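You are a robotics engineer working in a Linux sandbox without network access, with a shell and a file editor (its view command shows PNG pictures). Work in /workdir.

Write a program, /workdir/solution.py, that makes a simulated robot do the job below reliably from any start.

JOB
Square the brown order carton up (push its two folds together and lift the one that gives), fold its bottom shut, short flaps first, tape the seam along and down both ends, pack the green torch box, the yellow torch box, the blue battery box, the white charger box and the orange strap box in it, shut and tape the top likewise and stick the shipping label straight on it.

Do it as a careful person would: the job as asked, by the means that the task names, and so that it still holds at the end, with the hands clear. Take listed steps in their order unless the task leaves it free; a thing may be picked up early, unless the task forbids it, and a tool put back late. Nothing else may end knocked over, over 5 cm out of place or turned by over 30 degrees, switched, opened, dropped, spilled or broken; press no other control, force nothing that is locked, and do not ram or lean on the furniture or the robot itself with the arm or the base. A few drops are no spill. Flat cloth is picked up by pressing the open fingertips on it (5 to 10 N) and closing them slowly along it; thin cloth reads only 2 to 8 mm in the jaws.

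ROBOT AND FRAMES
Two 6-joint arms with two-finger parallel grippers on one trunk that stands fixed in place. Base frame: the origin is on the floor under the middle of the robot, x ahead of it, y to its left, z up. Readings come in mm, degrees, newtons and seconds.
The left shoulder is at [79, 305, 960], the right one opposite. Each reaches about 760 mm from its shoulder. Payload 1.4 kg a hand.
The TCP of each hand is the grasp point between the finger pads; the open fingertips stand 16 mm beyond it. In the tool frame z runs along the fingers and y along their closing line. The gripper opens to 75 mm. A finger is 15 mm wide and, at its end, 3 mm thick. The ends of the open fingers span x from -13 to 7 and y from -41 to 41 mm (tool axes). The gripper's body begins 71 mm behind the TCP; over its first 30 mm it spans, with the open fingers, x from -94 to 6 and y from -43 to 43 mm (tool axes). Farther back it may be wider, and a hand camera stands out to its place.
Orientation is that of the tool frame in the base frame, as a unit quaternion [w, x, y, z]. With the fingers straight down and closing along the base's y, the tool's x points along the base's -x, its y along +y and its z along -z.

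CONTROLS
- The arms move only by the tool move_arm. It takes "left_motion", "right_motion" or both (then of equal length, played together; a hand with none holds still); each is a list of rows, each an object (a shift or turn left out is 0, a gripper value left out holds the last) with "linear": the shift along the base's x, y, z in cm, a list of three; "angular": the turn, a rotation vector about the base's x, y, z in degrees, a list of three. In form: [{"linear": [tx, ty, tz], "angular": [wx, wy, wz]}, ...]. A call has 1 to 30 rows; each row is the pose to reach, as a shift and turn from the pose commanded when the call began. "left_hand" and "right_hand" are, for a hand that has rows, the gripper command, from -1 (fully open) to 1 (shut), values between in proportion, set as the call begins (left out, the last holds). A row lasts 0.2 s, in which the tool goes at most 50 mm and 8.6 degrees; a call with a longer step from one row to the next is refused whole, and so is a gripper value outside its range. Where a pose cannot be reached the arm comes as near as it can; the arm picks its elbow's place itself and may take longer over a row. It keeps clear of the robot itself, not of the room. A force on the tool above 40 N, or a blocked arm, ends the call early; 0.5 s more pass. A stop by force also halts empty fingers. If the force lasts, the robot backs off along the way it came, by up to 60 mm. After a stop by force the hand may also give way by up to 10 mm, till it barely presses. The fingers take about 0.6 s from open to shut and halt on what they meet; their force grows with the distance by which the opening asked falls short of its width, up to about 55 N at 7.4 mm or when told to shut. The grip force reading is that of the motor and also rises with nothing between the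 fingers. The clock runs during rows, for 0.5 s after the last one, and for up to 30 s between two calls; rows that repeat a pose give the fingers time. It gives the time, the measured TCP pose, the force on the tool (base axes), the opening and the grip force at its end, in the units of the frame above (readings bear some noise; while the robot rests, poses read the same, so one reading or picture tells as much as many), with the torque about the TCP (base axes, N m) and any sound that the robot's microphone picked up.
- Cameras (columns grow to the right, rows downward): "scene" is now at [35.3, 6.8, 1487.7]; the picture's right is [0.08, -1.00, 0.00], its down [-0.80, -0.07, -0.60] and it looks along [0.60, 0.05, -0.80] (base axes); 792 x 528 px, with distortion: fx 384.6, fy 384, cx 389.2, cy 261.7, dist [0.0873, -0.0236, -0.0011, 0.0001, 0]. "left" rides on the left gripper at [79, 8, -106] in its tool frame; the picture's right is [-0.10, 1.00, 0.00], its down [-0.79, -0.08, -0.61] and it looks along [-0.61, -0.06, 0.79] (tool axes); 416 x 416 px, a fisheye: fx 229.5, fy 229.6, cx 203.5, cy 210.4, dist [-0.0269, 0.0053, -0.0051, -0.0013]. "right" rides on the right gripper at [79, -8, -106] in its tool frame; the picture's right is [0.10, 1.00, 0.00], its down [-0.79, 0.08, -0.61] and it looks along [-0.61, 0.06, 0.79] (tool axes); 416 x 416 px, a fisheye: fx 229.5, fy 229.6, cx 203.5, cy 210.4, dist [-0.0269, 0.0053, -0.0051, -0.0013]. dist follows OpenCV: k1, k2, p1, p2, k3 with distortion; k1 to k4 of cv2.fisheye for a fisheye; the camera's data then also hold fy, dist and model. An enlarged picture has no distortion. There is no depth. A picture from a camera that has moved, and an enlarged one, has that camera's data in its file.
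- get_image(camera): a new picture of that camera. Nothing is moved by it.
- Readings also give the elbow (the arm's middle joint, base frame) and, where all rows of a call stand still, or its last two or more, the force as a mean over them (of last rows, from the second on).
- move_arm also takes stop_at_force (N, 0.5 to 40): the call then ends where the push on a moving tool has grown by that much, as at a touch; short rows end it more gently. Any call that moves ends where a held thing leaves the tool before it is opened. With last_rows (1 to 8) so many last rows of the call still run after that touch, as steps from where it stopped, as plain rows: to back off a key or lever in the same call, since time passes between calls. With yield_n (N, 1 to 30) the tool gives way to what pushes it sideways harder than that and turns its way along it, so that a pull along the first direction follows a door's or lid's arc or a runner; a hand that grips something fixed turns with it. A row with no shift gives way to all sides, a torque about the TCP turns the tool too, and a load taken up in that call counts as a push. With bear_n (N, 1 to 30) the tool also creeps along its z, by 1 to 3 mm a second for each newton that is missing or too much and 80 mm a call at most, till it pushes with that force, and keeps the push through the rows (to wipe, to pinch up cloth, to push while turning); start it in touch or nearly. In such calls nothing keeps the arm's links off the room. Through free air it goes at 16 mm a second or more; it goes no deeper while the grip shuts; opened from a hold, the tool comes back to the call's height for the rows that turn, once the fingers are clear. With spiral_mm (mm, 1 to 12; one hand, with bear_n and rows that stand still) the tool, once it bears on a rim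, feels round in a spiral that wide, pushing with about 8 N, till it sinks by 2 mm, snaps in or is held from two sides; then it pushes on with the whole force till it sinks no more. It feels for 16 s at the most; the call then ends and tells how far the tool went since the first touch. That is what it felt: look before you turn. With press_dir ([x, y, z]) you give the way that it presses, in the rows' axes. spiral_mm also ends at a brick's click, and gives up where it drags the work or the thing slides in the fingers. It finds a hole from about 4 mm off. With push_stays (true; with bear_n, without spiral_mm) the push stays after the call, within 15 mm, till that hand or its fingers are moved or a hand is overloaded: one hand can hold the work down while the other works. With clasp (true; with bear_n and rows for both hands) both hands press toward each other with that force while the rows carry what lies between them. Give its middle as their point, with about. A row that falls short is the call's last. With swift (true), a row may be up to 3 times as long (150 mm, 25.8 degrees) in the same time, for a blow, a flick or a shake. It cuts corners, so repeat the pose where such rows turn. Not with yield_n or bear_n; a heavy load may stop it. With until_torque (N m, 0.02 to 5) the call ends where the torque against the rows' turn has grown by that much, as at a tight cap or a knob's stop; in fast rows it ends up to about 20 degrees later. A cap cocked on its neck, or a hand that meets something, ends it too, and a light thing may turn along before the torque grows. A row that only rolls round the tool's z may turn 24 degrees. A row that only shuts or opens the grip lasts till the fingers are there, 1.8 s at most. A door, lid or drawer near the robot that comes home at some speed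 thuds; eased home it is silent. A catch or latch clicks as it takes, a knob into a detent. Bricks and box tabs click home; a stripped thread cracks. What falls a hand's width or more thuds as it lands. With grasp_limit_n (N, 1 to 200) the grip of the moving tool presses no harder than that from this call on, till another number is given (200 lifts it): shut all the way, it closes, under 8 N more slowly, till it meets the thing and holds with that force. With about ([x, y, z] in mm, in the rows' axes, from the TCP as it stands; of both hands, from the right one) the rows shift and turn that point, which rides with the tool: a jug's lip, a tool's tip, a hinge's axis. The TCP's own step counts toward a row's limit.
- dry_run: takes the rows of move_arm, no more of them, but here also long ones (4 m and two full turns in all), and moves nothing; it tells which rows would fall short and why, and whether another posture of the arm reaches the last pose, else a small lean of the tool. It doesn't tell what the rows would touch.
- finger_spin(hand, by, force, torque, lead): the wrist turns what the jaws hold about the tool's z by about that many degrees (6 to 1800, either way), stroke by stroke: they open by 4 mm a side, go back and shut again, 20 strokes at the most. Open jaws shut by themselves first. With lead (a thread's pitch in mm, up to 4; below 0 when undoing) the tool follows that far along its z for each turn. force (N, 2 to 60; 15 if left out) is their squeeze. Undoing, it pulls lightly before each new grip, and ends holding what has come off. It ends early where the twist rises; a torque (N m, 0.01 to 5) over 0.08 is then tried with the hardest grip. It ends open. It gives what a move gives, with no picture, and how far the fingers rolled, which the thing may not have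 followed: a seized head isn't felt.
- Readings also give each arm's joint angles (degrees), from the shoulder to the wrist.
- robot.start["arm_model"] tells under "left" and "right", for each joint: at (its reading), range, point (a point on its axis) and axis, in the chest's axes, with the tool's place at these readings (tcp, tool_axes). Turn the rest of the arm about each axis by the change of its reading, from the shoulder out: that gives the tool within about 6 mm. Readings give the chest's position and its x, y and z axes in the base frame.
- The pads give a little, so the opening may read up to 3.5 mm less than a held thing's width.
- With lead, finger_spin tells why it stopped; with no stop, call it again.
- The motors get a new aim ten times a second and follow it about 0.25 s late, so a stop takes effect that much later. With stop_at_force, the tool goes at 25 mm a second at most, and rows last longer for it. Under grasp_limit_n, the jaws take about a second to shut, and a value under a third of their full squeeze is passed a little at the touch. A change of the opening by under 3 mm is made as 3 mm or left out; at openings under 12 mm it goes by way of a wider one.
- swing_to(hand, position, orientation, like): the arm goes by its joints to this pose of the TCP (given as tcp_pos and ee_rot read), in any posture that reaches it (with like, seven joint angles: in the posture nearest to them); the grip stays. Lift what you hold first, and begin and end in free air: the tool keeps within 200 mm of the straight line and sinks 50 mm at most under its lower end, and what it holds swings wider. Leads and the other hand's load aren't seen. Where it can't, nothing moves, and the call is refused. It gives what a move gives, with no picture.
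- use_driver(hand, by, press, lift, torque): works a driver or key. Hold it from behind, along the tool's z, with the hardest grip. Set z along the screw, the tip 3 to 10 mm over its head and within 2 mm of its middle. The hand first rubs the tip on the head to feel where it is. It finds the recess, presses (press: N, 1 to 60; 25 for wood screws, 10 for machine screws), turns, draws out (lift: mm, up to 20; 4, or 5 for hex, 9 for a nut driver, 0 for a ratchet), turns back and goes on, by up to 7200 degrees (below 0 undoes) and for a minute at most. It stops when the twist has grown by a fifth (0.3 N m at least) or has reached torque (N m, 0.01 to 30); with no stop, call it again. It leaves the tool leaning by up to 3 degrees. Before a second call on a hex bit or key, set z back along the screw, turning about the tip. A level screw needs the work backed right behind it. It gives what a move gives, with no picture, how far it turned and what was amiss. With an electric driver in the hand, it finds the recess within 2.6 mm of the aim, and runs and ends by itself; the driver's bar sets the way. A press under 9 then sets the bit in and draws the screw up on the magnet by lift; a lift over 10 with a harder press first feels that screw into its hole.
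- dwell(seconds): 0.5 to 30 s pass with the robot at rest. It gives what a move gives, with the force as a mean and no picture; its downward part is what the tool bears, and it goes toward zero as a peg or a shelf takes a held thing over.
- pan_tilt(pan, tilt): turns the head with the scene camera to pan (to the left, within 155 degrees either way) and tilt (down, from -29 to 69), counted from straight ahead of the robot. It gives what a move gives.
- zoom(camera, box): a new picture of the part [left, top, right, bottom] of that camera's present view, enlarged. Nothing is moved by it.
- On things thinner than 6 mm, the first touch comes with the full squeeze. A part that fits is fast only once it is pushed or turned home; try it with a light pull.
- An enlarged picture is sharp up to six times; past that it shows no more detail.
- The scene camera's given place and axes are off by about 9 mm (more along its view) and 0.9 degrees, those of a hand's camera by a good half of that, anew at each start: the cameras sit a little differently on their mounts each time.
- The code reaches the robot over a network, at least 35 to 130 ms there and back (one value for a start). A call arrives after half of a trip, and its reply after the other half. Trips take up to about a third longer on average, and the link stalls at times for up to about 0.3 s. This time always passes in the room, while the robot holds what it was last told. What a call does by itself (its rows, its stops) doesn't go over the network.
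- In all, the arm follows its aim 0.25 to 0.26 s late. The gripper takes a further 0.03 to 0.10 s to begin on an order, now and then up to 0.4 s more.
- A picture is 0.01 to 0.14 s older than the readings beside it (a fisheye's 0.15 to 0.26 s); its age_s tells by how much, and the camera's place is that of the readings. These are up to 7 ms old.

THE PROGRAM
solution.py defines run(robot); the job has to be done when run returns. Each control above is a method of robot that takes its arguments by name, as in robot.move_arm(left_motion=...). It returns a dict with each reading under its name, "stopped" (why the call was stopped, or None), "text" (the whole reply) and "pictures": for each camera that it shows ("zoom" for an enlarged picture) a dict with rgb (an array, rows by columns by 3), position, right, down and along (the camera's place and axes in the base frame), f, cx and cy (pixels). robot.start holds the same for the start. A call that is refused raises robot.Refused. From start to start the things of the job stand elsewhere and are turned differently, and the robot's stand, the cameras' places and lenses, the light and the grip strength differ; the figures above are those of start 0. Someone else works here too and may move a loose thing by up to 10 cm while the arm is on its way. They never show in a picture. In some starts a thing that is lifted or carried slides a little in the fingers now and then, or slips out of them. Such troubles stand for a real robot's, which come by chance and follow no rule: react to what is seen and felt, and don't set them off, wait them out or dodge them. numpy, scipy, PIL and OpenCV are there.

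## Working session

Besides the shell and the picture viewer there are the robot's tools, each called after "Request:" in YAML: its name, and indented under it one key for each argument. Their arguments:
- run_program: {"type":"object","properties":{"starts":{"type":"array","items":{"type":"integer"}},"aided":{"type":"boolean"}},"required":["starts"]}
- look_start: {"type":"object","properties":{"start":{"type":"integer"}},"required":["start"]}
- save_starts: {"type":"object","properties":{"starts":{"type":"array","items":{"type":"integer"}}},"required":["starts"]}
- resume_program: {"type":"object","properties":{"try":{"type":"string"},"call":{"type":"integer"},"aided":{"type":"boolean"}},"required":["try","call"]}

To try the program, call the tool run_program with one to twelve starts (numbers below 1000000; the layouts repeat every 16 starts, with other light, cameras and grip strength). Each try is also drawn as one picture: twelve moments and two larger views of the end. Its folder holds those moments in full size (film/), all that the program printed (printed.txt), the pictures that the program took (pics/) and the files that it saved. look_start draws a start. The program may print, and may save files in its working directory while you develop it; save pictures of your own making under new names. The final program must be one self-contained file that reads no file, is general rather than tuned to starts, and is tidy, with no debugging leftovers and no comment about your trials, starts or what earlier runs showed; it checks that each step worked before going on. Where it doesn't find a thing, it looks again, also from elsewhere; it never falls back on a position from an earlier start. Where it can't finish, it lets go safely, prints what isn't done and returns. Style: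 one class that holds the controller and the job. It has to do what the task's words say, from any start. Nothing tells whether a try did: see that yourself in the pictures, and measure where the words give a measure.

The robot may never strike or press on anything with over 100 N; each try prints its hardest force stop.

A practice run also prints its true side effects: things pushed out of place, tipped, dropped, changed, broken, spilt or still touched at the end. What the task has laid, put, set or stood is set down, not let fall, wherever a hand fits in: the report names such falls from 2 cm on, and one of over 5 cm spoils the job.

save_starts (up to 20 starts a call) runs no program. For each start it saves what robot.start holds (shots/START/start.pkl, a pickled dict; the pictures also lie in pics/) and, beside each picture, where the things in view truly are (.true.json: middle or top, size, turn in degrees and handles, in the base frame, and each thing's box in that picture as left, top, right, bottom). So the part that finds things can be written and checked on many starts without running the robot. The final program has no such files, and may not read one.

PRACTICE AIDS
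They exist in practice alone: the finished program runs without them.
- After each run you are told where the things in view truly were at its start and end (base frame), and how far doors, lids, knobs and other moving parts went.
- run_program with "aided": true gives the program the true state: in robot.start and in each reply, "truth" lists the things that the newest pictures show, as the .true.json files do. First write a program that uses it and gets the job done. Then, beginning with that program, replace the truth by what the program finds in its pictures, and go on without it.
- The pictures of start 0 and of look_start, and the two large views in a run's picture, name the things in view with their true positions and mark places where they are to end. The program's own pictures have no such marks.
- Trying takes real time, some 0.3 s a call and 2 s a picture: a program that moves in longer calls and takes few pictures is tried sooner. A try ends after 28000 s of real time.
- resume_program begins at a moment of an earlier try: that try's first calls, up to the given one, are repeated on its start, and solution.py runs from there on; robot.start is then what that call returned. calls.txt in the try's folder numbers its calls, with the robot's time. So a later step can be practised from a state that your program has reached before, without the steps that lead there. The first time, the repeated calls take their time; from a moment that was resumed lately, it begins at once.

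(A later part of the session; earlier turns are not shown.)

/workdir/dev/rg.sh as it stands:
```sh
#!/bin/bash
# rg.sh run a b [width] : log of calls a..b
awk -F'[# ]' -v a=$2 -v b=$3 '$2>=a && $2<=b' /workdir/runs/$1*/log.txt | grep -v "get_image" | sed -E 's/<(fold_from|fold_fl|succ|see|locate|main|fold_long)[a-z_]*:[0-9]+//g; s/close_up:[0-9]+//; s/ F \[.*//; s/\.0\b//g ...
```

Request:
run_program:
  starts: [80,68,77,75,56,83,49,71,79,70]
  aided: true

```text
start 80: the program ran to its end; ended at 614 s after 356 calls; force stops 0; side effects: od green was dropped, not set down; od yellow was dropped, not set down; od cells was dropped, not set down; picture: runs/159_start80/film.png
truly, at the start (base frame, mm): green torch box middle [663.0, 458.0, 776.0], turned -79.0 degrees; brown order carton inside top [474.0, 135.0, 833.0], turned -100.0 degrees; yellow torch box middle [575.0, 441.0, 776.0], turned -79.0 degrees; blue battery box middle [486.0, 476.0, 759.0], turned -79.0 degrees; white charger box middle [506.0, 374.0, 765.0], turned -79.0 degrees; orange strap box middle [427.0, 412.0, 760.0], turned -79.0 degrees; shipping label middle [631.0, -421.0, 823.0], turned -92.0 degrees; brown order carton back bottom flap middle [393.0, -33.0, 752.0], turned to 0.0 degrees (shut 90.0, open 0.0); brown order carton right bottom flap middle [391.0, -68.0, 745.0], turned to -0.0 degrees (shut 90.0, open 0.0); brown order carton back wall middle [485.0, -49.0, 752.0], turned to 178.0 degrees (shut 90.0, open 0.0); brown order carton front bottom flap middle [423.0, 144.0, 742.0], turned to 0.0 degrees (shut 90.0, open 0.0); brown order carton left bottom flap middle [433.0, 178.0, 749.0], turned to 0.0 degrees (shut 90.0, open 0.0); brown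 order carton left wall middle [522.0, 163.0, 749.0], turned to 2.0 degrees (shut 90.0, open 0.0); brown order carton back top flap middle [578.0, -65.0, 752.0], turned to 0.0 degrees (shut 90.0, open 0.0); brown order carton front top flap middle [608.0, 112.0, 742.0], turned to 0.0 degrees (shut 90.0, open 0.0); brown order carton left top flap middle [610.0, 148.0, 749.0], turned to 0.0 degrees (shut 90.0, open 0.0)
truly, at the end (base frame, mm): green torch box middle [448.0, 16.0, 768.0], turned 90.0 degrees; brown order carton inside top [456.0, 2.0, 921.0], turned -90.0 degrees; yellow torch box middle [513.0, 37.0, 768.0], turned 90.0 degrees; blue battery box middle [428.0, 52.0, 807.0], turned 88.0 degrees; white charger box middle [437.0, 358.0, 765.0], turned -78.0 degrees; orange strap box middle [378.0, 398.0, 757.0], turned -78.0 degrees; shipping label middle [631.0, -421.0, 823.0], turned -92.0 degrees
truly, parts that move: brown order carton back bottom flap turns from 90 (shut) to 0 (open) degrees: 0 at the start, 0 to 0 on the way, 0 at the end; brown order carton right bottom flap turns from 90 (shut) to 0 (open) degrees: -0 at the start, -0 to -0 on the way, -0 at the end; brown order carton back wall turns from 90 (shut) to 0 (open) degrees: 178 at the start, 45 to 178 on the way, 90.2 at the end; brown order carton front bottom flap turns from 90 (shut) to 0 (open) degrees: 0 at the start, 0 to 0.2 on the way, 0.2 at the end; brown order carton left bottom flap turns from 90 (shut) to 0 (open) degrees: 0 at the start, 0 to 0 on the way, 0 at the end; brown order carton left wall turns from 90 (shut) to 0 (open) degrees: 2 at the start, 2 to 135 on the way, 89.8 at the end; brown order carton back top flap turns from 90 (shut) to 0 (open) degrees: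 0 at the start, 0 to 2.1 on the way, 2.1 at the end; brown order carton front top flap turns from 90 (shut) to 0 (open) degrees: 0 at the start, -0.9 to 0.4 on the way, -0.9 at the end
57. ] err [-72.1  37.2  -8. ] -1.5
#243 moved? white True
#245 see_box white [365.  394.7 757. ] err [-72.   36.7  -8. ] -1.7
#247 moved? white True
#249 see_box white [364.9 395.  757. ] err [-72.1  37.   -8. ] -1.4
#251 moved? white True
#253 see_box white [365.  394.9 757. ] err [-72.   36.9  -8. ] -1.5
#255 moved? white True
#257 see_box white [365. 395. 757.] err [-72.  37.  -8.] -1.4
#259 moved? white True
#261 see_box white [365. 395. 757.] err [-72.  37.  -8.] -1.4
#263 moved? white True
Trouble in trying to take white: the white box could not be taken
#270 see_box white [365. 395. 757.] err [-72.  37.  -8.] -1.4
#272 moved? white True
#274 see_box white [365. 395. 757.] err [-72.  37.  -8.] -1.4
#276 moved? white True
#278 see_box white [365. 395. 757.] err [-72.  37.  -8.] -1.4
#280 moved? white True
#282 see_box white [365. 395. 757.] err [-72.  37.  -8.] -1.4
#284 moved? white True
#286 see_box white [365. 395. 757.] err [-72.  37.  -8.] -1.4
#288 moved? white True
#290 see_box white [365. 395. 757.] err [-72.  37.  -8.] -1.6
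#292 moved? white True
#294 see_box white [365. 395. 757.] err [-72.  37.  -8.] -1.6
#296 moved? white True
#298 see_box white [365.1 395.  757. ] err [-71.9  37.   -8. ] -1.4
#300 moved? white True
#302 see_box white [364.9 395.1 757. ] err [-72.1  37.1  -8. ] -1.5
#304 moved? white True
#306 see_box white [364.9 395.1 757. ] err [-72.1  37.1  -8. ] -1.5
#308 moved? white True
Trouble in trying to take white: the white box could not be taken
#315 see_box white [364.9 395.1 757. ] err [-72.1  37.1  -8. ] -1.5
#317 moved? white True
#319 see_box white [364.9 395.1 757. ] err [-72.1  37.1  -8. ] -1.5
#321 moved? white True
#323 see_box white [364.9 395.1 757. ] err [-72.1  37.1  -8. ] -1.5
#325 moved? white True
#327 see_box white [365.  395.2 757. ] err [-72.   37.2  -8. ] -1.4
#329 moved? white True
#331 see_box white [365.  394.8 757. ] err [-72.   36.8  -8. ] -1.4
#333 moved? white True
#335 see_box white [365.  394.8 757. ] err [-72.   36.8  -8. ] -1.4
#337 moved? white True
#339 see_box white [365.  394.8 757. ] err [-72.   36.8  -8. ] -1.4
#341 moved? white True
#343 see_box white [365.  394.8 757. ] err [-72.   36.8  -8. ] -1.4
#345 moved? white True
#347 see_box white [365. 395. 757.] err [-72.  37.  -8.] -1.4
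#349 moved? white True
#351 see_box white [365.  395.1 757. ] err [-72.   37.1  -8. ] -1.4
#353 moved? white True
Trouble in trying to take white: the white box could not be taken
#354 END step 4 t=612 cpu=66

start 68: the program ran to its end; ended at 1285 s after 620 calls; force stops 0; side effects: od cells was dropped, not set down; od green was dropped, not set down; od yellow was dropped, not set down; picture: runs/159_start68/film.png
truly, at the start (base frame, mm): green torch box middle [758.0, 443.0, 776.0], turned -66.0 degrees; brown order carton inside top [467.0, 76.0, 833.0], turned -86.0 degrees; yellow torch box middle [676.0, 406.0, 776.0], turned -66.0 degrees; blue battery box middle [582.0, 420.0, 759.0], turned -66.0 degrees; white charger box middle [625.0, 325.0, 765.0], turned -66.0 degrees; orange strap box middle [539.0, 344.0, 760.0], turned -66.0 degrees; shipping label middle [552.0, -481.0, 823.0], turned -97.0 degrees; brown order carton back bottom flap middle [430.0, -108.0, 752.0], turned to 0.0 degrees (shut 90.0, open 0.0); brown order carton front bottom flap middle [416.0, 71.0, 742.0], turned to 0.0 degrees (shut 90.0, open 0.0); brown order carton left bottom flap middle [417.0, 107.0, 749.0], turned to 0.0 degrees (shut 90.0, open 0.0); brown order carton back wall middle [523.0, -101.0, 752.0], turned to 178.0 degrees (shut 90.0, open 0.0); brown order carton left wall middle [507.0, 114.0, 749.0], turned to 2.0 degrees (shut 90.0, open 0.0); brown order carton back top flap middle [617.0, -93.0, 752.0], turned to 0.0 degrees (shut 90.0, open 0.0); brown order carton front top flap middle [603.0, 86.0, 742.0], turned to 0.0 degrees (shut 90.0, open 0.0); brown order carton left top flap middle [596.0, 121.0, 749.0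], turned to 0.0 degrees (shut 90.0, open 0.0); red tape gun middle [504.0, -318.0, 777.0], turned -7.0 degrees
truly, at the end (base frame, mm): brown order carton middle [347.0, 12.0, 879.0], turned -88.0 degrees; brown order carton inside top [439.0, 15.0, 921.0], turned -88.0 degrees; yellow torch box middle [381.0, 47.0, 768.0], turned 88.0 degrees; blue battery box middle [476.0, 3.0, 807.0], turned 45.0 degrees; white charger box middle [482.0, 294.0, 757.0], turned -64.0 degrees; orange strap box middle [439.0, 293.0, 752.0], turned -64.0 degrees; shipping label middle [552.0, -481.0, 823.0], turned -97.0 degrees; red tape gun middle [401.0, -461.0, 777.0], turned -112.0 degrees
truly, parts that move: brown order carton back bottom flap turns from 90 (shut) to 0 (open) degrees: 0 at the start, 0 to 0 on the way, 0 at the end; brown order carton front bottom flap turns from 90 (shut) to 0 (open) degrees: 0 at the start, 0 to 0.6 on the way, 0.6 at the end; brown order carton left bottom flap turns from 90 (shut) to 0 (open) degrees: 0 at the start, 0 to 0 on the way, 0 at the end; brown order carton back wall turns from 90 (shut) to 0 (open) degrees: 178 at the start, 45 to 178 on the way, 95.8 at the end; brown order carton left wall turns from 90 (shut) to 0 (open) degrees: 2 at the start, 2 to 135 on the way, 84.2 at the end; brown order carton back top flap turns from 90 (shut) to 0 (open) degrees: 0 at the start, 0 to 2.2 on the way, 1.2 at the end; brown order carton front top flap turns from 90 (shut) to 0 (open) degrees: 0 at the start, -0.7 to 0.4 on the way, -0.5 at the end; brown order carton left top flap turns from 90 (shut) to 0 (open) degrees: 0 at the start, -1.1 to 0 on the way, -1.1 at the end
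The carton is packed, taped and labelled.
#96 DROOP {'left': 11.1, 'right': -1.2} [386.2   0.2   2.3] 83.9180852464222
#104 SLID [439.7  -1.7   2.2] 84.0799228408102
#154 moved? blue True
#158 moved? blue True
#162 moved? blue True
#166 moved? blue True
Trouble in trying to take white: the white box could not be taken
Trouble in trying to take white: the white box could not be taken
#428 moved? white True
#432 moved? white True
#502 moved? white True
Trouble in trying to take white: the white box could not be taken
Trouble in trying to take white: the white box could not be taken
#618 END step 4 t=1282 cpu=67

start 77: the program ran to its end; ended at 620 s after 362 calls; force stops 0; side effects: od charger was dropped, not set down; od green was dropped, not set down; od cells was dropped, not set down; od yellow was dropped, not set down; od straps was dropped, not set down; picture: runs/159_start77/film.png
truly, at the start (base frame, mm): green torch box middle [682.0, 429.0, 776.0], turned -109.0 degrees; brown order carton inside top [452.0, 130.0, 833.0], turned -95.0 degrees; yellow torch box middle [597.0, 459.0, 776.0], turned -109.0 degrees; blue battery box middle [539.0, 534.0, 759.0], turned -109.0 degrees; white charger box middle [505.0, 436.0, 765.0], turned -109.0 degrees; orange strap box middle [456.0, 508.0, 760.0], turned -109.0 degrees; shipping label middle [628.0, -420.0, 823.0], turned -91.0 degrees; brown order carton back bottom flap middle [386.0, -45.0, 752.0], turned to 0.0 degrees (shut 90.0, open 0.0); brown order carton front bottom flap middle [401.0, 134.0, 742.0], turned to 0.0 degrees (shut 90.0, open 0.0); brown order carton back wall middle [480.0, -52.0, 752.0], turned to 178.0 degrees (shut 90.0, open 0.0); brown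 order carton left bottom flap middle [407.0, 169.0, 749.0], turned to 0.0 degrees (shut 90.0, open 0.0); brown order carton left wall middle [497.0, 162.0, 749.0], turned to 2.0 degrees (shut 90.0, open 0.0); brown order carton back top flap middle [573.0, -60.0, 752.0], turned to 0.0 degrees (shut 90.0, open 0.0); brown order carton front top flap middle [588.0, 119.0, 742.0], turned to 0.0 degrees (shut 90.0, open 0.0); brown order carton left top flap middle [587.0, 155.0, 749.0], turned to 0.0 degrees (shut 90.0, open 0.0)
truly, at the end (base frame, mm): green torch box middle [475.0, -48.0, 801.0], turned -104.0 degrees; brown order carton inside top [352.0, 42.0, 844.0], turned -88.0 degrees; yellow torch box middle [346.0, 57.0, 788.0], turned 83.0 degrees; blue battery box middle [391.0, -3.0, 779.0], turned 78.0 degrees; white charger box middle [440.0, 19.0, 786.0], turned 76.0 degrees; orange strap box middle [385.0, 6.0, 807.0], turned 74.0 degrees; shipping label middle [628.0, -420.0, 823.0], turned -91.0 degrees
truly, parts that move: brown order carton back bottom flap turns from 90 (shut) to 0 (open) degrees: 0 at the start, 0 to 0 on the way, 0 at the end; brown order carton front bottom flap turns from 90 (shut) to 0 (open) degrees: 0 at the start, 0 to 0 on the way, 0 at the end; brown order carton back wall turns from 90 (shut) to 0 (open) degrees: 178 at the start, 46.9 to 178 on the way, 178 at the end; brown order carton left bottom flap turns from 90 (shut) to 0 (open) degrees: 0 at the start, 0 to 0.1 on the way, 0.1 at the end; brown order carton left wall turns from 90 (shut) to 0 (open) degrees: 2 at the start, 2 to 133.1 on the way, 2 at the end; brown order carton back top flap turns from 90 (shut) to 0 (open) degrees: 0 at the start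, -0.4 to 0.3 on the way, -0.4 at the end; brown order carton front top flap turns from 90 (shut) to 0 (open) degrees: 0 at the start, 0 to 1.2 on the way, 0.3 at the end; brown order carton left top flap turns from 90 (shut) to 0 (open) degrees: 0 at the start, 0 to 0.1 on the way, 0 at the end
#107 Trouble ('the carton is not to be seen') locate:948<see_carton:984<reach_for:1131<carry_carton:1261<slide_carton:1279<turn_carton:1293
Trouble in trying to stand it bottom up: the carton is not to be seen
#132 Trouble ('the carton is not to be seen') locate:948<see_carton:984<reach_for:1131<gauge_droop:1221<turn_carton:1288
Trouble in trying to stand it bottom up: the carton is not to be seen
#157 Trouble ('the carton is not to be seen') locate:948<see_carton:984<reach_for:1131<gauge_droop:1221<turn_carton:1288
Trouble in trying to stand it bottom up: the carton is not to be seen
#181 Trouble ('the carton is not to be seen') locate:948<see_carton:984<reach_for:1131<gauge_droop:1221<turn_carton:1288
Trouble in trying to stand it bottom up: the carton is not to be seen
Not done: stand it bottom up
#185 DROOP {'left': -25.0, 'right': 21.7} [415.7 -20.6   3.5] 88.118759517662
Trouble in trying to slide: the carton is not to be seen
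Trouble in trying to slide: the carton is not to be seen
Trouble in trying to slide: the carton is not to be seen
Trouble in trying to slide: the carton is not to be seen
#271 SLID [415.7 -20.6   3.5] 88.118759517662
#360 END step 3 t=617 cpu=83

start 75: the program ran to its end; ended at 428 s after 207 calls; force stops 0; side effects: od green was dropped, not set down; od charger was dropped, not set down; od yellow was dropped, not set down; od cells was dropped, not set down; od straps was dropped, not set down; picture: runs/159_start75/film.png
truly, at the start (base frame, mm): green torch box middle [569.0, 613.0, 776.0], turned 5.0 degrees; brown order carton inside top [474.0, 174.0, 833.0], turned -91.0 degrees; yellow torch box middle [576.0, 523.0, 776.0], turned 5.0 degrees; blue battery box middle [531.0, 439.0, 759.0], turned 5.0 degrees; white charger box middle [635.0, 448.0, 765.0], turned 5.0 degrees; orange strap box middle [589.0, 373.0, 760.0], turned 5.0 degrees; shipping label middle [563.0, -381.0, 823.0], turned -96.0 degrees; brown order carton back bottom flap middle [419.0, -5.0, 752.0], turned to 0.0 degrees (shut 90.0, open 0.0); brown order carton front bottom flap middle [423.0, 175.0, 742.0], turned to 0.0 degrees (shut 90.0, open 0.0); brown order carton left bottom flap middle [427.0, 210.0, 749.0], turned to 0.0 degrees (shut 90.0, open 0.0); brown order carton back wall middle [513.0, -6.0, 752.0], turned to 178.0 degrees (shut 90.0, open 0.0); brown order carton left wall middle [517.0, 209.0, 749.0], turned to 2.0 degrees (shut 90.0, open 0.0); order board middle [579.0, 493.0, 744.0], turned 5.0 degrees; brown order carton back top flap middle [607.0, -8.0, 752.0], turned to 0.0 degrees (shut 90.0, open 0.0); red tape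 gun middle [512.0, -220.0, 777.0], turned -6.0 degrees; brown order carton left top flap middle [607.0, 207.0, 749.0], turned to 0.0 degrees (shut 90.0, open 0.0)
truly, at the end (base frame, mm): green torch box middle [499.0, 50.0, 768.0], turned -87.0 degrees; brown order carton inside top [440.0, 31.0, 921.0], turned -87.0 degrees; yellow torch box middle [424.0, 36.0, 768.0], turned -94.0 degrees; blue battery box middle [499.0, 26.0, 816.0], turned -124.0 degrees; white charger box middle [486.0, 109.0, 813.0], turned 45.0 degrees; orange strap box middle [410.0, -76.0, 762.0], turned 1.0 degrees; shipping label middle [563.0, -381.0, 823.0], turned -96.0 degrees
truly, parts that move: brown order carton back bottom flap turns from 90 (shut) to 0 (open) degrees: 0 at the start, 0 to 0 on the way, -0 at the end; brown order carton front bottom flap turns from 90 (shut) to 0 (open) degrees: 0 at the start, 0 to 0.4 on the way, 0.4 at the end; brown order carton left bottom flap turns from 90 (shut) to 0 (open) degrees: 0 at the start, 0 to 0 on the way, -0 at the end; brown order carton back wall turns from 90 (shut) to 0 (open) degrees: 178 at the start, 45 to 178 on the way, 91.4 at the end; brown order carton left wall turns from 90 (shut) to 0 (open) degrees: 2 at the start, 2 to 135 on the way, 88.6 at the end; brown order carton back top flap turns from 90 (shut) to 0 (open) degrees: 0 at the start, 0 to 2.7 on the way, 0.4 at the end; brown order carton left top flap turns from 90 (shut) to 0 (open) degrees: 0 at the start, -1.3 to 0 on the way, -1.3 at the end; brown order carton front top flap turns from 90 (shut) to 0 (open) degrees: 0 at the start, -0.4 to 1.4 on the way, -0.3 at the end
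The carton is packed, taped and labelled.
#97 DROOP {'left': 9.4, 'right': -8.4} [386.8   4.4  -1.3] 88.31238800870868
#105 SLID [441.8   1.5   1.3] 88.3455000444882
#205 END step 4 t=425 cpu=42

start 56: the program ran to its end; ended at 586 s after 263 calls; force stops 0; side effects: od green was dropped, not set down; od charger was dropped, not set down; od yellow was dropped, not set down; od cells was dropped, not set down; od straps was dropped, not set down; picture: runs/159_start56/film.png
truly, at the start (base frame, mm): green torch box middle [645.0, 503.0, 776.0], turned -95.0 degrees; brown order carton inside top [377.0, 236.0, 833.0], turned -95.0 degrees; yellow torch box middle [555.0, 511.0, 776.0], turned -95.0 degrees; blue battery box middle [480.0, 570.0, 759.0], turned -95.0 degrees; white charger box middle [471.0, 467.0, 765.0], turned -95.0 degrees; orange strap box middle [405.0, 525.0, 760.0], turned -95.0 degrees; shipping label middle [470.0, -363.0, 823.0], turned -90.0 degrees; brown order carton back bottom flap middle [310.0, 61.0, 752.0], turned to 0.0 degrees (shut 90.0, open 0.0); brown order carton back wall middle [404.0, 53.0, 752.0], turned to 178.0 degrees (shut 90.0, open 0.0); brown order carton back top flap middle [497.0, 45.0, 752.0], turned to 0.0 degrees (shut 90.0, open 0.0); brown order carton front bottom flap middle [326.0, 240.0, 742.0], turned to 0.0 degrees (shut 90.0, open 0.0); red tape gun middle [403.0, -208.0, 777.0], turned 0.0 degrees; brown order carton left bottom flap middle [333.0, 275.0, 749.0], turned to 0.0 degrees (shut 90.0, open 0.0); brown order carton left wall middle [422.0, 267.0, 749.0], turned to 2.0 degrees (shut 90.0, open 0.0); brown order carton front top flap middle [513.0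, 224.0, 742.0], turned to 0.0 degrees (shut 90.0, open 0.0); packing tools board middle [405.0, -293.0, 744.0], turned -90.0 degrees
truly, at the end (base frame, mm): green torch box middle [445.0, 13.0, 768.0], turned -93.0 degrees; brown order carton inside top [453.0, 6.0, 921.0], turned -90.0 degrees; yellow torch box middle [506.0, 15.0, 768.0], turned 89.0 degrees; blue battery box middle [494.0, 25.0, 816.0], turned 58.0 degrees; white charger box middle [400.0, 61.0, 825.0], turned -3.0 degrees; orange strap box middle [375.0, -39.0, 758.0], turned 91.0 degrees; shipping label middle [470.0, -363.0, 823.0], turned -90.0 degrees; red tape gun middle [321.0, -357.0, 777.0], turned -96.0 degrees
truly, parts that move: brown order carton back bottom flap turns from 90 (shut) to 0 (open) degrees: 0 at the start, 0 to 0 on the way, 0 at the end; brown order carton back wall turns from 90 (shut) to 0 (open) degrees: 178 at the start, 45 to 178 on the way, 93.5 at the end; brown order carton back top flap turns from 90 (shut) to 0 (open) degrees: 0 at the start, 0 to 2.5 on the way, 1.4 at the end; brown order carton front bottom flap turns from 90 (shut) to 0 (open) degrees: 0 at the start, 0 to 0.1 on the way, 0.1 at the end; brown order carton left bottom flap turns from 90 (shut) to 0 (open) degrees: 0 at the start, 0 to 0.1 on the way, 0.1 at the end; brown order carton left wall turns from 90 (shut) to 0 (open) degrees: 2 at the start, 2 to 135 on the way, 86.5 at the end; brown order carton front top flap turns from 90 (shut) to 0 (open) degrees: 0 at the start, -0.3 to 1.1 on the way, 0.2 at the end; brown order carton left top flap turns from 90 (shut) to 0 (open) degrees: 0 at the start, 0 to 0.1 on the way, 0.1 at the end
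The carton is packed, taped and labelled.
#135 DROOP {'left': -4.1, 'right': 3.2} [389.   -6.7   0.8] 89.22039194746081
#143 SLID [441.5  -2.5   2.2] 86.83306216899102
#261 END step 4 t=583 cpu=45

start 83: the program ran to its end; ended at 409 s after 201 calls; force stops 0; side effects: od yellow was dropped, not set down; od straps was dropped, not set down; od charger was dropped, not set down; od green was dropped, not set down; picture: runs/159_start83/film.png
truly, at the start (base frame, mm): green torch box middle [641.0, 411.0, 776.0], turned -104.0 degrees; brown order carton inside top [487.0, 130.0, 833.0], turned -90.0 degrees; yellow torch box middle [554.0, 433.0, 776.0], turned -104.0 degrees; blue battery box middle [489.0, 503.0, 759.0], turned -104.0 degrees; white charger box middle [464.0, 402.0, 765.0], turned -104.0 degrees; orange strap box middle [409.0, 469.0, 760.0], turned -104.0 degrees; shipping label middle [625.0, -410.0, 823.0], turned -90.0 degrees; brown order carton back bottom flap middle [436.0, -50.0, 752.0], turned to 0.0 degrees (shut 90.0, open 0.0); brown order carton right bottom flap middle [440.0, -85.0, 745.0], turned to -0.0 degrees (shut 90.0, open 0.0); brown order carton front bottom flap middle [436.0, 130.0, 742.0], turned to 0.0 degrees (shut 90.0, open 0.0); brown order carton left bottom flap middle [440.0, 165.0, 749.0], turned to 0.0 degrees (shut 90.0, open 0.0); brown order carton back wall middle [529.0, -50.0, 752.0], turned to 178.0 degrees (shut 90.0, open 0.0); brown order carton left wall middle [529.0, 165.0, 749.0], turned to 2.0 degrees (shut 90.0, open 0.0); brown order carton back top flap middle [623.0, -50.0, 752.0], turned to 0.0 degrees (shut 90.0, open 0.0); order board middle [525.0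, 440.0, 744.0], turned -104.0 degrees; brown order carton left top flap middle [619.0, 165.0, 749.0], turned to 0.0 degrees (shut 90.0, open 0.0)
truly, at the end (base frame, mm): green torch box middle [426.0, -26.0, 768.0], turned -101.0 degrees; brown order carton inside top [443.0, 5.0, 921.0], turned -86.0 degrees; yellow torch box middle [442.0, 3.0, 824.0], turned 103.0 degrees; blue battery box middle [455.0, -1.0, 872.0], turned 99.0 degrees; white charger box middle [446.0, 25.0, 909.0], turned 120.0 degrees; orange strap box middle [469.0, -98.0, 879.0], turned -77.0 degrees; shipping label middle [625.0, -410.0, 823.0], turned -90.0 degrees
truly, parts that move: brown order carton back bottom flap turns from 90 (shut) to 0 (open) degrees: 0 at the start, 0 to 0 on the way, -0 at the end; brown order carton right bottom flap turns from 90 (shut) to 0 (open) degrees: -0 at the start, -0 to -0 on the way, -0 at the end; brown order carton front bottom flap turns from 90 (shut) to 0 (open) degrees: 0 at the start, 0 to 0.3 on the way, 0.3 at the end; brown order carton left bottom flap turns from 90 (shut) to 0 (open) degrees: 0 at the start, 0 to 0 on the way, -0 at the end; brown order carton back wall turns from 90 (shut) to 0 (open) degrees: 178 at the start, 45 to 178 on the way, 93.7 at the end; brown order carton left wall turns from 90 (shut) to 0 (open) degrees: 2 at the start, 2 to 135 on the way, 86.3 at the end; brown order carton back top flap turns from 90 (shut) to 0 (open) degrees: 0 at the start, 0 to 2.1 on the way, 2 at the end; brown order carton left top flap turns from 90 (shut) to 0 (open) degrees: 0 at the start, 0 to 3 on the way, 1.4 at the end
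The carton is packed, taped and labelled.
#106 DROOP {'left': -20.5, 'right': 8.7} [382.7  -7.1  -0.7] 87.90572605907059
#114 SLID [444.5  -2.1   3.8] 86.33683508196398
#199 END step 4 t=406 cpu=40

start 49: the program ran to its end; ended at 438 s after 212 calls; force stops 0; side effects: od straps was dropped, not set down; od cells was dropped, not set down; od charger was dropped, not set down; od green was dropped, not set down; od yellow was dropped, not set down; picture: runs/159_start49/film.png
truly, at the start (base frame, mm): brown order carton middle [391.0, 179.0, 742.0], turned -83.0 degrees; green torch box middle [487.0, 437.0, 776.0], turned 117.0 degrees; brown order carton inside top [349.0, 174.0, 833.0], turned -83.0 degrees; yellow torch box middle [568.0, 477.0, 776.0], turned 117.0 degrees; blue battery box middle [662.0, 467.0, 759.0], turned 117.0 degrees; white charger box middle [616.0, 560.0, 765.0], turned 117.0 degrees; orange strap box middle [702.0, 544.0, 760.0], turned 117.0 degrees; shipping label middle [542.0, -360.0, 823.0], turned -85.0 degrees; brown order carton back bottom flap middle [321.0, -12.0, 752.0], turned to 0.0 degrees (shut 90.0, open 0.0); brown order carton back wall middle [414.0, 1.0, 752.0], turned to 178.0 degrees (shut 90.0, open 0.0); brown order carton front bottom flap middle [298.0, 167.0, 742.0], turned to 0.0 degrees (shut 90.0, open 0.0); brown order carton left bottom flap middle [297.0, 202.0, 749.0], turned to 0.0 degrees (shut 90.0, open 0.0); brown order carton left wall middle [387.0, 214.0, 749.0], turned to 2.0 degrees (shut 90.0, open 0.0); brown order carton back top flap middle [507.0, 13.0, 752.0], turned to 0.0 degrees (shut 90.0, open 0.0); brown order carton front top flap middle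 [484.0, 191.0, 742.0], turned to 0.0 degrees (shut 90.0, open 0.0); red tape gun middle [462.0, -212.0, 777.0], turned 5.0 degrees
truly, at the end (base frame, mm): brown order carton middle [349.0, -2.0, 879.0], turned -86.0 degrees; green torch box middle [466.0, -11.0, 768.0], turned 94.0 degrees; brown order carton inside top [441.0, 3.0, 921.0], turned -86.0 degrees; yellow torch box middle [446.0, -4.0, 824.0], turned -74.0 degrees; blue battery box middle [448.0, -5.0, 872.0], turned -84.0 degrees; white charger box middle [372.0, 3.0, 757.0], turned 91.0 degrees; orange strap box middle [429.0, -90.0, 777.0], turned -75.0 degrees; shipping label middle [542.0, -360.0, 823.0], turned -85.0 degrees; red tape gun middle [393.0, -361.0, 777.0], turned -95.0 degrees
truly, parts that move: brown order carton back bottom flap turns from 90 (shut) to 0 (open) degrees: 0 at the start, 0 to 0 on the way, 0 at the end; brown order carton back wall turns from 90 (shut) to 0 (open) degrees: 178 at the start, 45 to 178 on the way, 94.3 at the end; brown order carton front bottom flap turns from 90 (shut) to 0 (open) degrees: 0 at the start, 0 to 1 on the way, 0.8 at the end; brown order carton left bottom flap turns from 90 (shut) to 0 (open) degrees: 0 at the start, 0 to 0 on the way, -0 at the end; brown order carton left wall turns from 90 (shut) to 0 (open) degrees: 2 at the start, 2 to 135 on the way, 85.7 at the end; brown order carton back top flap turns from 90 (shut) to 0 (open) degrees: 0 at the start, 0 to 2.5 on the way, 1 at the end; brown order carton front top flap turns from 90 (shut) to 0 (open) degrees: 0 at the start, -0.4 to 0.5 on the way, -0.1 at the end; brown order carton left top flap turns from 90 (shut) to 0 (open) degrees: 0 at the start, 0 to 0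 on the way, -0 at the end
The carton is packed, taped and labelled.
#106 DROOP {'left': -24.3, 'right': 12.3} [384.3  -5.1  -1.2] 93.2048970512522
#114 SLID [441.1  -3.8   3.4] 85.98118531387188
#210 END step 4 t=435 cpu=42

start 71: the program ran to its end; ended at 447 s after 217 calls; force stops 0; side effects: od straps was dropped, not set down; od charger was dropped, not set down; od green was dropped, not set down; od yellow was dropped, not set down; od cells was dropped, not set down; picture: runs/159_start71/film.png
truly, at the start (base frame, mm): green torch box middle [536.0, 411.0, 776.0], turned 97.0 degrees; brown order carton inside top [394.0, 126.0, 833.0], turned -81.0 degrees; yellow torch box middle [626.0, 422.0, 776.0], turned 97.0 degrees; blue battery box middle [711.0, 380.0, 759.0], turned 97.0 degrees; white charger box middle [699.0, 483.0, 765.0], turned 97.0 degrees; orange strap box middle [775.0, 440.0, 760.0], turned 97.0 degrees; shipping label middle [559.0, -421.0, 823.0], turned -95.0 degrees; brown order carton back bottom flap middle [372.0, -60.0, 752.0], turned to 0.0 degrees (shut 90.0, open 0.0); brown order carton front bottom flap middle [343.0, 118.0, 742.0], turned to 0.0 degrees (shut 90.0, open 0.0); brown order carton back wall middle [464.0, -45.0, 752.0], turned to 178.0 degrees (shut 90.0, open 0.0); brown order carton left bottom flap middle [342.0, 153.0, 749.0], turned to 0.0 degrees (shut 90.0, open 0.0); brown order carton left wall middle [430.0, 167.0, 749.0], turned to 2.0 degrees (shut 90.0, open 0.0); brown order carton back top flap middle [557.0, -30.0, 752.0], turned to 0.0 degrees (shut 90.0, open 0.0); brown order carton front top flap middle [529.0, 147.0, 742.0], turned to 0.0 degrees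 (shut 90.0, open 0.0); brown order carton left top flap middle [519.0, 181.0, 749.0], turned to 0.0 degrees (shut 90.0, open 0.0); red tape gun middle [507.0, -260.0, 777.0], turned -5.0 degrees
truly, at the end (base frame, mm): green torch box middle [507.0, -1.0, 768.0], turned 92.0 degrees; brown order carton inside top [451.0, 4.0, 921.0], turned -88.0 degrees; yellow torch box middle [421.0, 6.0, 768.0], turned 80.0 degrees; blue battery box middle [512.0, 15.0, 807.0], turned 78.0 degrees; white charger box middle [463.0, 6.0, 811.0], turned 84.0 degrees; orange strap box middle [382.0, 5.0, 805.0], turned 92.0 degrees; shipping label middle [559.0, -421.0, 823.0], turned -95.0 degrees; red tape gun middle [407.0, -394.0, 777.0], turned -96.0 degrees
truly, parts that move: brown order carton back bottom flap turns from 90 (shut) to 0 (open) degrees: 0 at the start, 0 to 0 on the way, 0 at the end; brown order carton front bottom flap turns from 90 (shut) to 0 (open) degrees: 0 at the start, 0 to 0.4 on the way, 0.4 at the end; brown order carton back wall turns from 90 (shut) to 0 (open) degrees: 178 at the start, 45 to 178 on the way, 92 at the end; brown order carton left bottom flap turns from 90 (shut) to 0 (open) degrees: 0 at the start, 0 to 0 on the way, 0 at the end; brown order carton left wall turns from 90 (shut) to 0 (open) degrees: 2 at the start, 2 to 135 on the way, 88 at the end; brown order carton back top flap turns from 90 (shut) to 0 (open) degrees: 0 at the start, 0 to 4.5 on the way, 0.6 at the end; brown order carton front top flap turns from 90 (shut) to 0 (open) degrees: 0 at the start, -0.7 to 1.5 on the way, -0.7 at the end; brown order carton left top flap turns from 90 (shut) to 0 (open) degrees: 0 at the start, 0 to 0 on the way, 0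 at the end
The carton is packed, taped and labelled.
#105 DROOP {'left': -12.4, 'right': -4.0} [383.9  -3.7   0.5] 88.07029395562056
#113 SLID [440.   -0.5   1.9] 87.83596268864788
#215 END step 4 t=444 cpu=43

start 79: the program ran to its end; ended at 448 s after 206 calls; force stops 0; side effects: od green was dropped, not set down; od straps was dropped, not set down; od cells was dropped, not set down; od charger was dropped, not set down; od yellow was dropped, not set down; picture: runs/159_start79/film.png
truly, at the start (base frame, mm): green torch box middle [603.0, 442.0, 776.0], turned -92.0 degrees; brown order carton inside top [295.0, 182.0, 833.0], turned -98.0 degrees; yellow torch box middle [513.0, 445.0, 776.0], turned -92.0 degrees; blue battery box middle [435.0, 500.0, 759.0], turned -92.0 degrees; white charger box middle [431.0, 396.0, 765.0], turned -92.0 degrees; orange strap box middle [363.0, 450.0, 760.0], turned -92.0 degrees; shipping label middle [493.0, -369.0, 823.0], turned -87.0 degrees; brown order carton back bottom flap middle [219.0, 11.0, 752.0], turned to 0.0 degrees (shut 90.0, open 0.0); brown order carton back wall middle [312.0, -2.0, 752.0], turned to 178.0 degrees (shut 90.0, open 0.0); brown order carton back top flap middle [405.0, -15.0, 752.0], turned to 0.0 degrees (shut 90.0, open 0.0); brown order carton front bottom flap middle [243.0, 189.0, 742.0], turned to 0.0 degrees (shut 90.0, open 0.0); brown order carton left wall middle [341.0, 211.0, 749.0], turned to 2.0 degrees (shut 90.0, open 0.0); brown order carton left bottom flap middle [252.0, 224.0, 749.0], turned to 0.0 degrees (shut 90.0, open 0.0); order board middle [483.0, 446.0, 744.0], turned -92.0 degrees; brown order carton left top flap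 middle [430.0, 199.0, 749.0], turned to 0.0 degrees (shut 90.0, open 0.0); brown order carton front top flap middle [429.0, 164.0, 742.0], turned to 0.0 degrees (shut 90.0, open 0.0)
truly, at the end (base frame, mm): green torch box middle [409.0, 21.0, 768.0], turned -91.0 degrees; brown order carton inside top [445.0, 7.0, 921.0], turned -86.0 degrees; yellow torch box middle [488.0, 21.0, 768.0], turned 86.0 degrees; blue battery box middle [488.0, 55.0, 816.0], turned 2.0 degrees; white charger box middle [505.0, -55.0, 813.0], turned -72.0 degrees; orange strap box middle [469.0, 6.0, 814.0], turned 68.0 degrees; shipping label middle [493.0, -369.0, 823.0], turned -87.0 degrees; red tape gun middle [363.0, -366.0, 777.0], turned -90.0 degrees
truly, parts that move: brown order carton back bottom flap turns from 90 (shut) to 0 (open) degrees: 0 at the start, 0 to 8.6 on the way, 0.7 at the end; brown order carton back wall turns from 90 (shut) to 0 (open) degrees: 178 at the start, 45 to 178 on the way, 94.7 at the end; brown order carton back top flap turns from 90 (shut) to 0 (open) degrees: 0 at the start, 0 to 2.1 on the way, 1.9 at the end; brown order carton front bottom flap turns from 90 (shut) to 0 (open) degrees: 0 at the start, 0 to 10.1 on the way, 0.8 at the end; brown order carton left wall turns from 90 (shut) to 0 (open) degrees: 2 at the start, 2 to 135 on the way, 85.3 at the end; brown order carton left bottom flap turns from 90 (shut) to 0 (open) degrees: 0 at the start, -9 to 0 on the way, -1.1 at the end; brown order carton left top flap turns from 90 (shut) to 0 (open) degrees: 0 at the start, 0 to 0 on the way, 0 at the end; brown order carton front top flap turns from 90 (shut) to 0 (open) degrees: 0 at the start, -0.7 to 1.1 on the way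, -0.7 at the end
#82 Trouble ('the carton is not square') square_up:1201
Trouble in trying to square the carton up: the carton is not square
The carton is packed, taped and labelled.
#122 DROOP {'left': 14.3, 'right': 3.3} [392.6   1.7   0.9] 87.67103017628236
#130 SLID [440.5  -0.5   1.6] 87.24561391109057
#204 END step 4 t=445 cpu=41

start 70: the program ran to its end; ended at 347 s after 177 calls; force stops 0; side effects: od green was dropped, not set down; od charger was dropped, not set down; od yellow was dropped, not set down; od cells was dropped, not set down; od straps was dropped, not set down; picture: runs/159_start70/film.png
truly, at the start (base frame, mm): brown order carton middle [403.0, 85.0, 742.0], turned -77.0 degrees; green torch box middle [328.0, 423.0, 776.0], turned 72.0 degrees; brown order carton inside top [362.0, 75.0, 833.0], turned -77.0 degrees; yellow torch box middle [413.0, 395.0, 776.0], turned 72.0 degrees; blue battery box middle [474.0, 321.0, 759.0], turned 72.0 degrees; white charger box middle [506.0, 420.0, 765.0], turned 72.0 degrees; orange strap box middle [556.0, 349.0, 760.0], turned 72.0 degrees; shipping label middle [517.0, -468.0, 823.0], turned -93.0 degrees; brown order carton back bottom flap middle [352.0, -112.0, 752.0], turned to 0.0 degrees (shut 90.0, open 0.0); order board middle [442.0, 386.0, 744.0], turned 72.0 degrees; brown order carton front bottom flap middle [312.0, 63.0, 742.0], turned to 0.0 degrees (shut 90.0, open 0.0); brown order carton left bottom flap middle [307.0, 99.0, 749.0], turned to 0.0 degrees (shut 90.0, open 0.0); brown order carton back wall middle [444.0, -90.0, 752.0], turned to 178.0 degrees (shut 90.0, open 0.0); brown order carton left wall middle [395.0, 119.0,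 749.0], turned to 2.0 degrees (shut 90.0, open 0.0); brown order carton left top flap middle [483.0, 139.0, 749.0], turned to 0.0 degrees (shut 90.0, open 0.0); brown order carton back top flap middle [535.0, -69.0, 752.0], turned to 0.0 degrees (shut 90.0, open 0.0)
truly, at the end (base frame, mm): brown order carton middle [350.0, 5.0, 879.0], turned -90.0 degrees; green torch box middle [486.0, 23.0, 768.0], turned -88.0 degrees; brown order carton inside top [442.0, 6.0, 921.0], turned -90.0 degrees; yellow torch box middle [417.0, 37.0, 768.0], turned -94.0 degrees; blue battery box middle [497.0, 20.0, 807.0], turned 74.0 degrees; white charger box middle [431.0, 25.0, 813.0], turned -130.0 degrees; orange strap box middle [458.0, 7.0, 831.0], turned 55.0 degrees; shipping label middle [517.0, -468.0, 823.0], turned -93.0 degrees; red tape gun middle [368.0, -447.0, 777.0], turned -102.0 degrees
truly, parts that move: brown order carton back bottom flap turns from 90 (shut) to 0 (open) degrees: 0 at the start, 0 to 0 on the way, 0 at the end; brown order carton front bottom flap turns from 90 (shut) to 0 (open) degrees: 0 at the start, 0 to 0.3 on the way, 0.2 at the end; brown order carton left bottom flap turns from 90 (shut) to 0 (open) degrees: 0 at the start, 0 to 0 on the way, -0 at the end; brown order carton back wall turns from 90 (shut) to 0 (open) degrees: 178 at the start, 45 to 178 on the way, 91.8 at the end; brown order carton left wall turns from 90 (shut) to 0 (open) degrees: 2 at the start, 2 to 135 on the way, 88.2 at the end; brown order carton left top flap turns from 90 (shut) to 0 (open) degrees: 0 at the start, -0.3 to 0 on the way, -0.3 at the end; brown order carton back top flap turns from 90 (shut) to 0 (open) degrees: 0 at the start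, 0 to 1.4 on the way, 1.1 at the end; brown order carton front top flap turns from 90 (shut) to 0 (open) degrees: 0 at the start, 0 to 0.8 on the way, 0 at the end
The carton is packed, taped and labelled.
#94 DROOP {'left': 15.5, 'right': 8.6} [386.6  -0.5   2.9] 84.22158264462955
#102 SLID [443.1   0.4   1.5] 87.91812044847923
#175 END step 4 t=344 cpu=35
```

```bash
cd /workdir; bash dev/rg.sh 159_start77 74 100 150 | head -60
```

```text
#74 square_up:1194 l p 406.8 126.8 758.4 lag 0.6 -2.1 4.3
#74 square_up:1194 r p 414.9 -27.4 878.1 lag 0.9 6.6 -4.4
#76 square_up:1197 l p 408.9 170.8 818.7 lag 1.3 0.3 1.2
#76 square_up:1197 r p 411.9 -226.8 921.5 lag 1.8 0.1 -0.2
#77 zoom None kbf 0 ftf 0.1 lbf 0 ltf 0 lw 88 rbf -0 rtf -0 
#77 see_tube 415.8 -20.9 3.1 88 err 1.3 -1.4 -0.6 -0.3 88
#77 STEP 3 stand it bottom up t=129
#78 travel:841<reach_for:1130 l p 407.6 121.8 981.9 lag 3.3 -0.3 -0.1
#79 travel:841<reach_for:1130 r p 426.4 -163.9 982. lag -0. 0.9 -0.2
#80 zoom None kbf 0 ktf 0 lbf 0 ltf 0 lw 88 rbf -0 rtf -0 
#80 see_carton 415.7 -20.6 3.5 88.1 err 1.2 -1.1 -0.5 0.1 88
#81 feel_down:762<gauge_droop:1222 l p 407.3 121.6 961.6 lag 2.4 0.2 -2.8
#81 feel_down:762<gauge_droop:1222 r p 427.2 -163.1 960.4 lag -0. 0.6 -1.7
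#82 feel_down:767<gauge_droop:1222 l p 408.4 120.8 953.3 lag 1.3 1. -2.5
#82 feel_down:767<gauge_droop:1222 r p 430.1 -162.3 958.4 lag -3. -0.3 -8. 
#83 feel_down:767<gauge_droop:1222 l p 408.3 122.3 945.4 lag 1.4 -0.5 -2.7
#83 feel_down:767<gauge_droop:1222 r p 431.6 -161.6 953.6 lag -4.6 -1. -11.4
#84 feel_down:767<gauge_droop:1222 l p 408.4 122.4 937.5 lag 1.3 -0.6 -2.8
#85 feel_down:767<gauge_droop:1222 l p 409.5 122.3 929.8 lag 0.2 -0.5 -3.1
#86 feel_down:767<gauge_droop:1222 l p 408.7 122. 920.2 lag 1. -0.2 -1.5
#87 feel_down:767<gauge_droop:1222 l p 408.3 122. 912.4 lag 1.4 -0.2 -1.7
#88 feel_down:767<gauge_droop:1222 l p 409.3 122.1 904.2 lag 0.4 -0.3 -1.5
#89 gauge_droop:1223<turn_carton:1288 l p 408.7 122.7 979.3 lag 1. -0.9 2.5
#89 gauge_droop:1223<turn_carton:1288 r p 426.5 -163.3 980.2 lag 0.7 0.8 1.6
#90 travel:841<reach_for:1130 l p 405.2 179.8 825.4 lag 0.4 -2.2 0.8
#91 travel:841<reach_for:1130 r p 440.4 -222.1 869.7 lag -10.9 3.8 -5.4
#92 zoom 393 29 742 -89 0 kbf 0 ktf 0 ftf 1.2 lbf 0 ltf 0 lw 35.7 rbf -0
#93 zoom <guesses:927 393 29 742 -89 0 kbf 0 ktf 0 ftf 1.2 lbf 0 ltf 0 lw 35.7 rbf -0
#94 zoom 393 29 742 -89 0 kbf 0 ktf 0 ftf 1.2 lbf 0 ltf 0 lw 35.7 rbf -0
#96 zoom 393 29 742 -89 0 kbf 0 ktf 0 ftf 1.2 lbf 0 ltf 0 lw 35.6 rbf -0
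#97 zoom 393 29 742 -89 0 kbf 0 ktf 0 ftf 1.2 lbf 0 ltf 0 lw 35.6 rbf -0
```

```bash
cd /workdir; for r in 159_start80 159_start68; do echo $r; awk '/SLID/{f=1} f' runs/$r/log.txt | grep -E "see_box|TAKE|Trouble|grip.*close_on|close_on:18.. l|moved.*True|draw_nearer:1844" | sed -E 's/ lag.* w / w /; s/ q \[.*//; s/\.0\b//g; s/[][]//g; s/ +/ /g; s/<[a-z_]+:[0-9]+ l p//; s/see_box //' | awk '{k=$2 $3 $4; if(k!=p) print; p=k}' | cut -c1-62 | head -56 | paste - - ; done
```

```text
159_start80
#106 TAKE green	#107 green 663.6 456.3 776. err 0.6 -1.7 0. 0.2
#108 yellow 575.4 439. 776. err 0.4 -2. 0. 0.2	#111 draw_nearer:1844 506.4 426.2 804.5 w 0
#114 yellow 475.3 417. 776. err 0.3 -2. 0. -0.8	#115 green 663.1 456.5 776. err 0.1 -1.5 0. 0.1
#118 draw_nearer:1844 599.3 446. 810.5 w 0	#121 green 574.4 438.2 776. err 0.4 -1.8 0. 0.4
#122 green 574.6 438. 776. err 0.6 -2. 0. 0.4	#125 descend:752 571.6 434. 832.9 w 74.9
#126 descend:755 575.6 435.6 816.6 w 74.9	#127 descend:755 578.2 436.4 794.8 w 74.9
#128 grip:748 577.3 436. 792.4 w 57.1	#135 TAKE yellow
#136 yellow 475.2 417. 776. err 0.2 -2. 0. -0.6	#139 descend:752 475.8 413.6 838.8 w 74.6
#140 descend:755 476. 414.2 814.9 w 74.6	#141 descend:755 477. 414.5 792.9 w 74.6
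#142 grip:748 474.9 413.9 790. w 55.4	#149 TAKE blue
#152 blue 416.7 459.1 759. err 0.7 -1.9 0. 0.4	#155 descend:752 421.2 439.7 813.3 w 66
#156 descend:755 421.2 438.8 788.4 w 66	#157 descend:755 421.5 439. 786.2 w 66
#159 grip:748 420. 439.2 798.8 w 0	#163 blue 416.8 459.1 759. err 0.8 -1.9 0. 0.4
#166 descend:752 432.3 440.5 812.3 w 66	#167 descend:755 429.6 440.8 787.4 w 66
#168 descend:755 430.4 440.5 764. w 66	#170 grip:748 428.9 440.4 775.4 w 40.3
#177 TAKE white	#180 white 365.2 395.6 757. err -71.8 37.6 -8. -2.1
#182 moved? white True	#184 white 365.2 395.6 757. err -71.8 37.6 -8. -1.6
#186 moved? white True	#188 white 365. 395.6 757. err -72. 37.6 -8. -1.7
#190 moved? white True	#192 white 365. 395.6 757. err -72. 37.6 -8. -1.7
#194 moved? white True	#196 white 365. 395.6 757. err -72. 37.6 -8. -1.7
#198 moved? white True	#200 white 365. 395.6 757. err -72. 37.6 -8. -1.7
#202 moved? white True	#204 white 365. 395.6 757. err -72. 37.6 -8. -1.7
#206 moved? white True	#208 white 365. 395.6 757. err -72. 37.6 -8. -1.7
#210 moved? white True	#212 white 365. 395.6 757. err -72. 37.6 -8. -1.7
#214 moved? white True	#216 white 365. 395.6 757. err -72. 37.6 -8. -1.7
#218 moved? white True	#224 TAKE white
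#225 white 365. 395.1 757. err -72. 37.1 -8. -1.5	#227 moved? white True
#229 white 365. 394.9 757. err -72. 36.9 -8. -1.5	#231 moved? white True
159_start68
#106 TAKE green	#107 green 756.6 442. 776. err -1.4 -1. 0. 0.5
#108 yellow 675. 404.7 776. err -1. -1.3 0. 0.7	#111 draw_nearer:1844 541.3 380.8 816.4 w 0
#114 yellow 513.7 376.6 776. err -1.3 -1.4 0. 0.4	#115 green 756. 442. 776. err -2. -1. 0. 0.3
#118 draw_nearer:1844 625.5 420.3 816.4 w 0	#121 green 603.4 416.6 776. err -1.6 -1.4 0. -0
#122 green 603.3 416.7 776. err -1.7 -1.3 0. -0.2	#125 descend:752 601.5 411.6 835.9 w 75
#126 descend:755 604.4 413.9 812.2 w 75	#127 descend:755 606.8 414.4 786.8 w 75
#128 grip:748 606.6 414.8 784.9 w 56.2	#135 TAKE yellow
#136 yellow 513.6 376.7 776. err -1.4 -1.3 0. 0.1	#139 descend:752 515.8 375. 838.7 w 75
#140 descend:755 515.9 374. 815.9 w 75	#141 descend:755 516.8 373.5 792.4 w 75
#142 grip:748 517.9 373.5 790.7 w 56	#149 TAKE blue
#152 blue 448.7 392.5 751. err -1.3 0.5 -4. 0.3	#154 moved? blue True
#156 blue 448.7 392.5 751. err -1.3 0.5 -4. 0.3	#158 moved? blue True
#160 blue 448.7 392.5 751. err -1.3 0.5 -4. 0.3	#162 moved? blue True
#164 blue 448.7 392.5 751. err -1.3 0.5 -4. 0.3	#166 moved? blue True
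#168 blue 448.7 392.5 751. err -1.3 0.5 -4. 0.3	#171 descend:752 461. 374.3 804.5 w 65.9
#172 descend:755 456.2 373.2 778.8 w 65.9	#173 descend:755 456.1 372.8 765. w 65.8
#175 grip:748 456.8 373.5 777.1 w 39.7	#182 TAKE white
#185 white 488.9 295.9 757. err -2.1 -0.1 0. 0.5	#188 descend:752 483.1 309.9 815.3 w 65.6
#189 descend:755 483.4 309.2 785. w 65.6	#190 descend:755 484.5 309.4 777.8 w 65.8
#192 grip:748 483.7 310.5 802.4 w 0	#196 white 489.2 295.8 757. err -1.8 -0.2 0. 0.6
#199 descend:752 491.9 315.2 817.8 w 66.1	#200 descend:755 491.1 312.5 783.8 w 66.1
#201 descend:755 492.2 312.3 777.8 w 66.2	#203 grip:748 489.9 313. 799.8 w 0.5
#207 white 489.2 295.8 757. err -1.8 -0.2 0. 0.6	#210 descend:752 474.6 306.7 815.2 w 65.9
#211 descend:755 476.2 306.8 785.3 w 65.9	#212 descend:755 476.9 306.7 777.9 w 66.1
#214 grip:748 475.2 307.3 801.4 w 0	#218 white 487.6 295.7 757. err -1.4 -0.3 0. 0.3
#221 descend:752 481.7 306.6 814.4 w 66.1	#222 descend:755 481.7 309.9 786.6 w 66.1
#223 descend:755 481.7 309.5 778.2 w 66.2	#225 grip:748 481.4 309.8 802.7 w 0.5
#229 white 487.5 295.8 757. err -1.5 -0.2 0. 0.5	#232 descend:752 490.9 313.3 813.9 w 66.2
```

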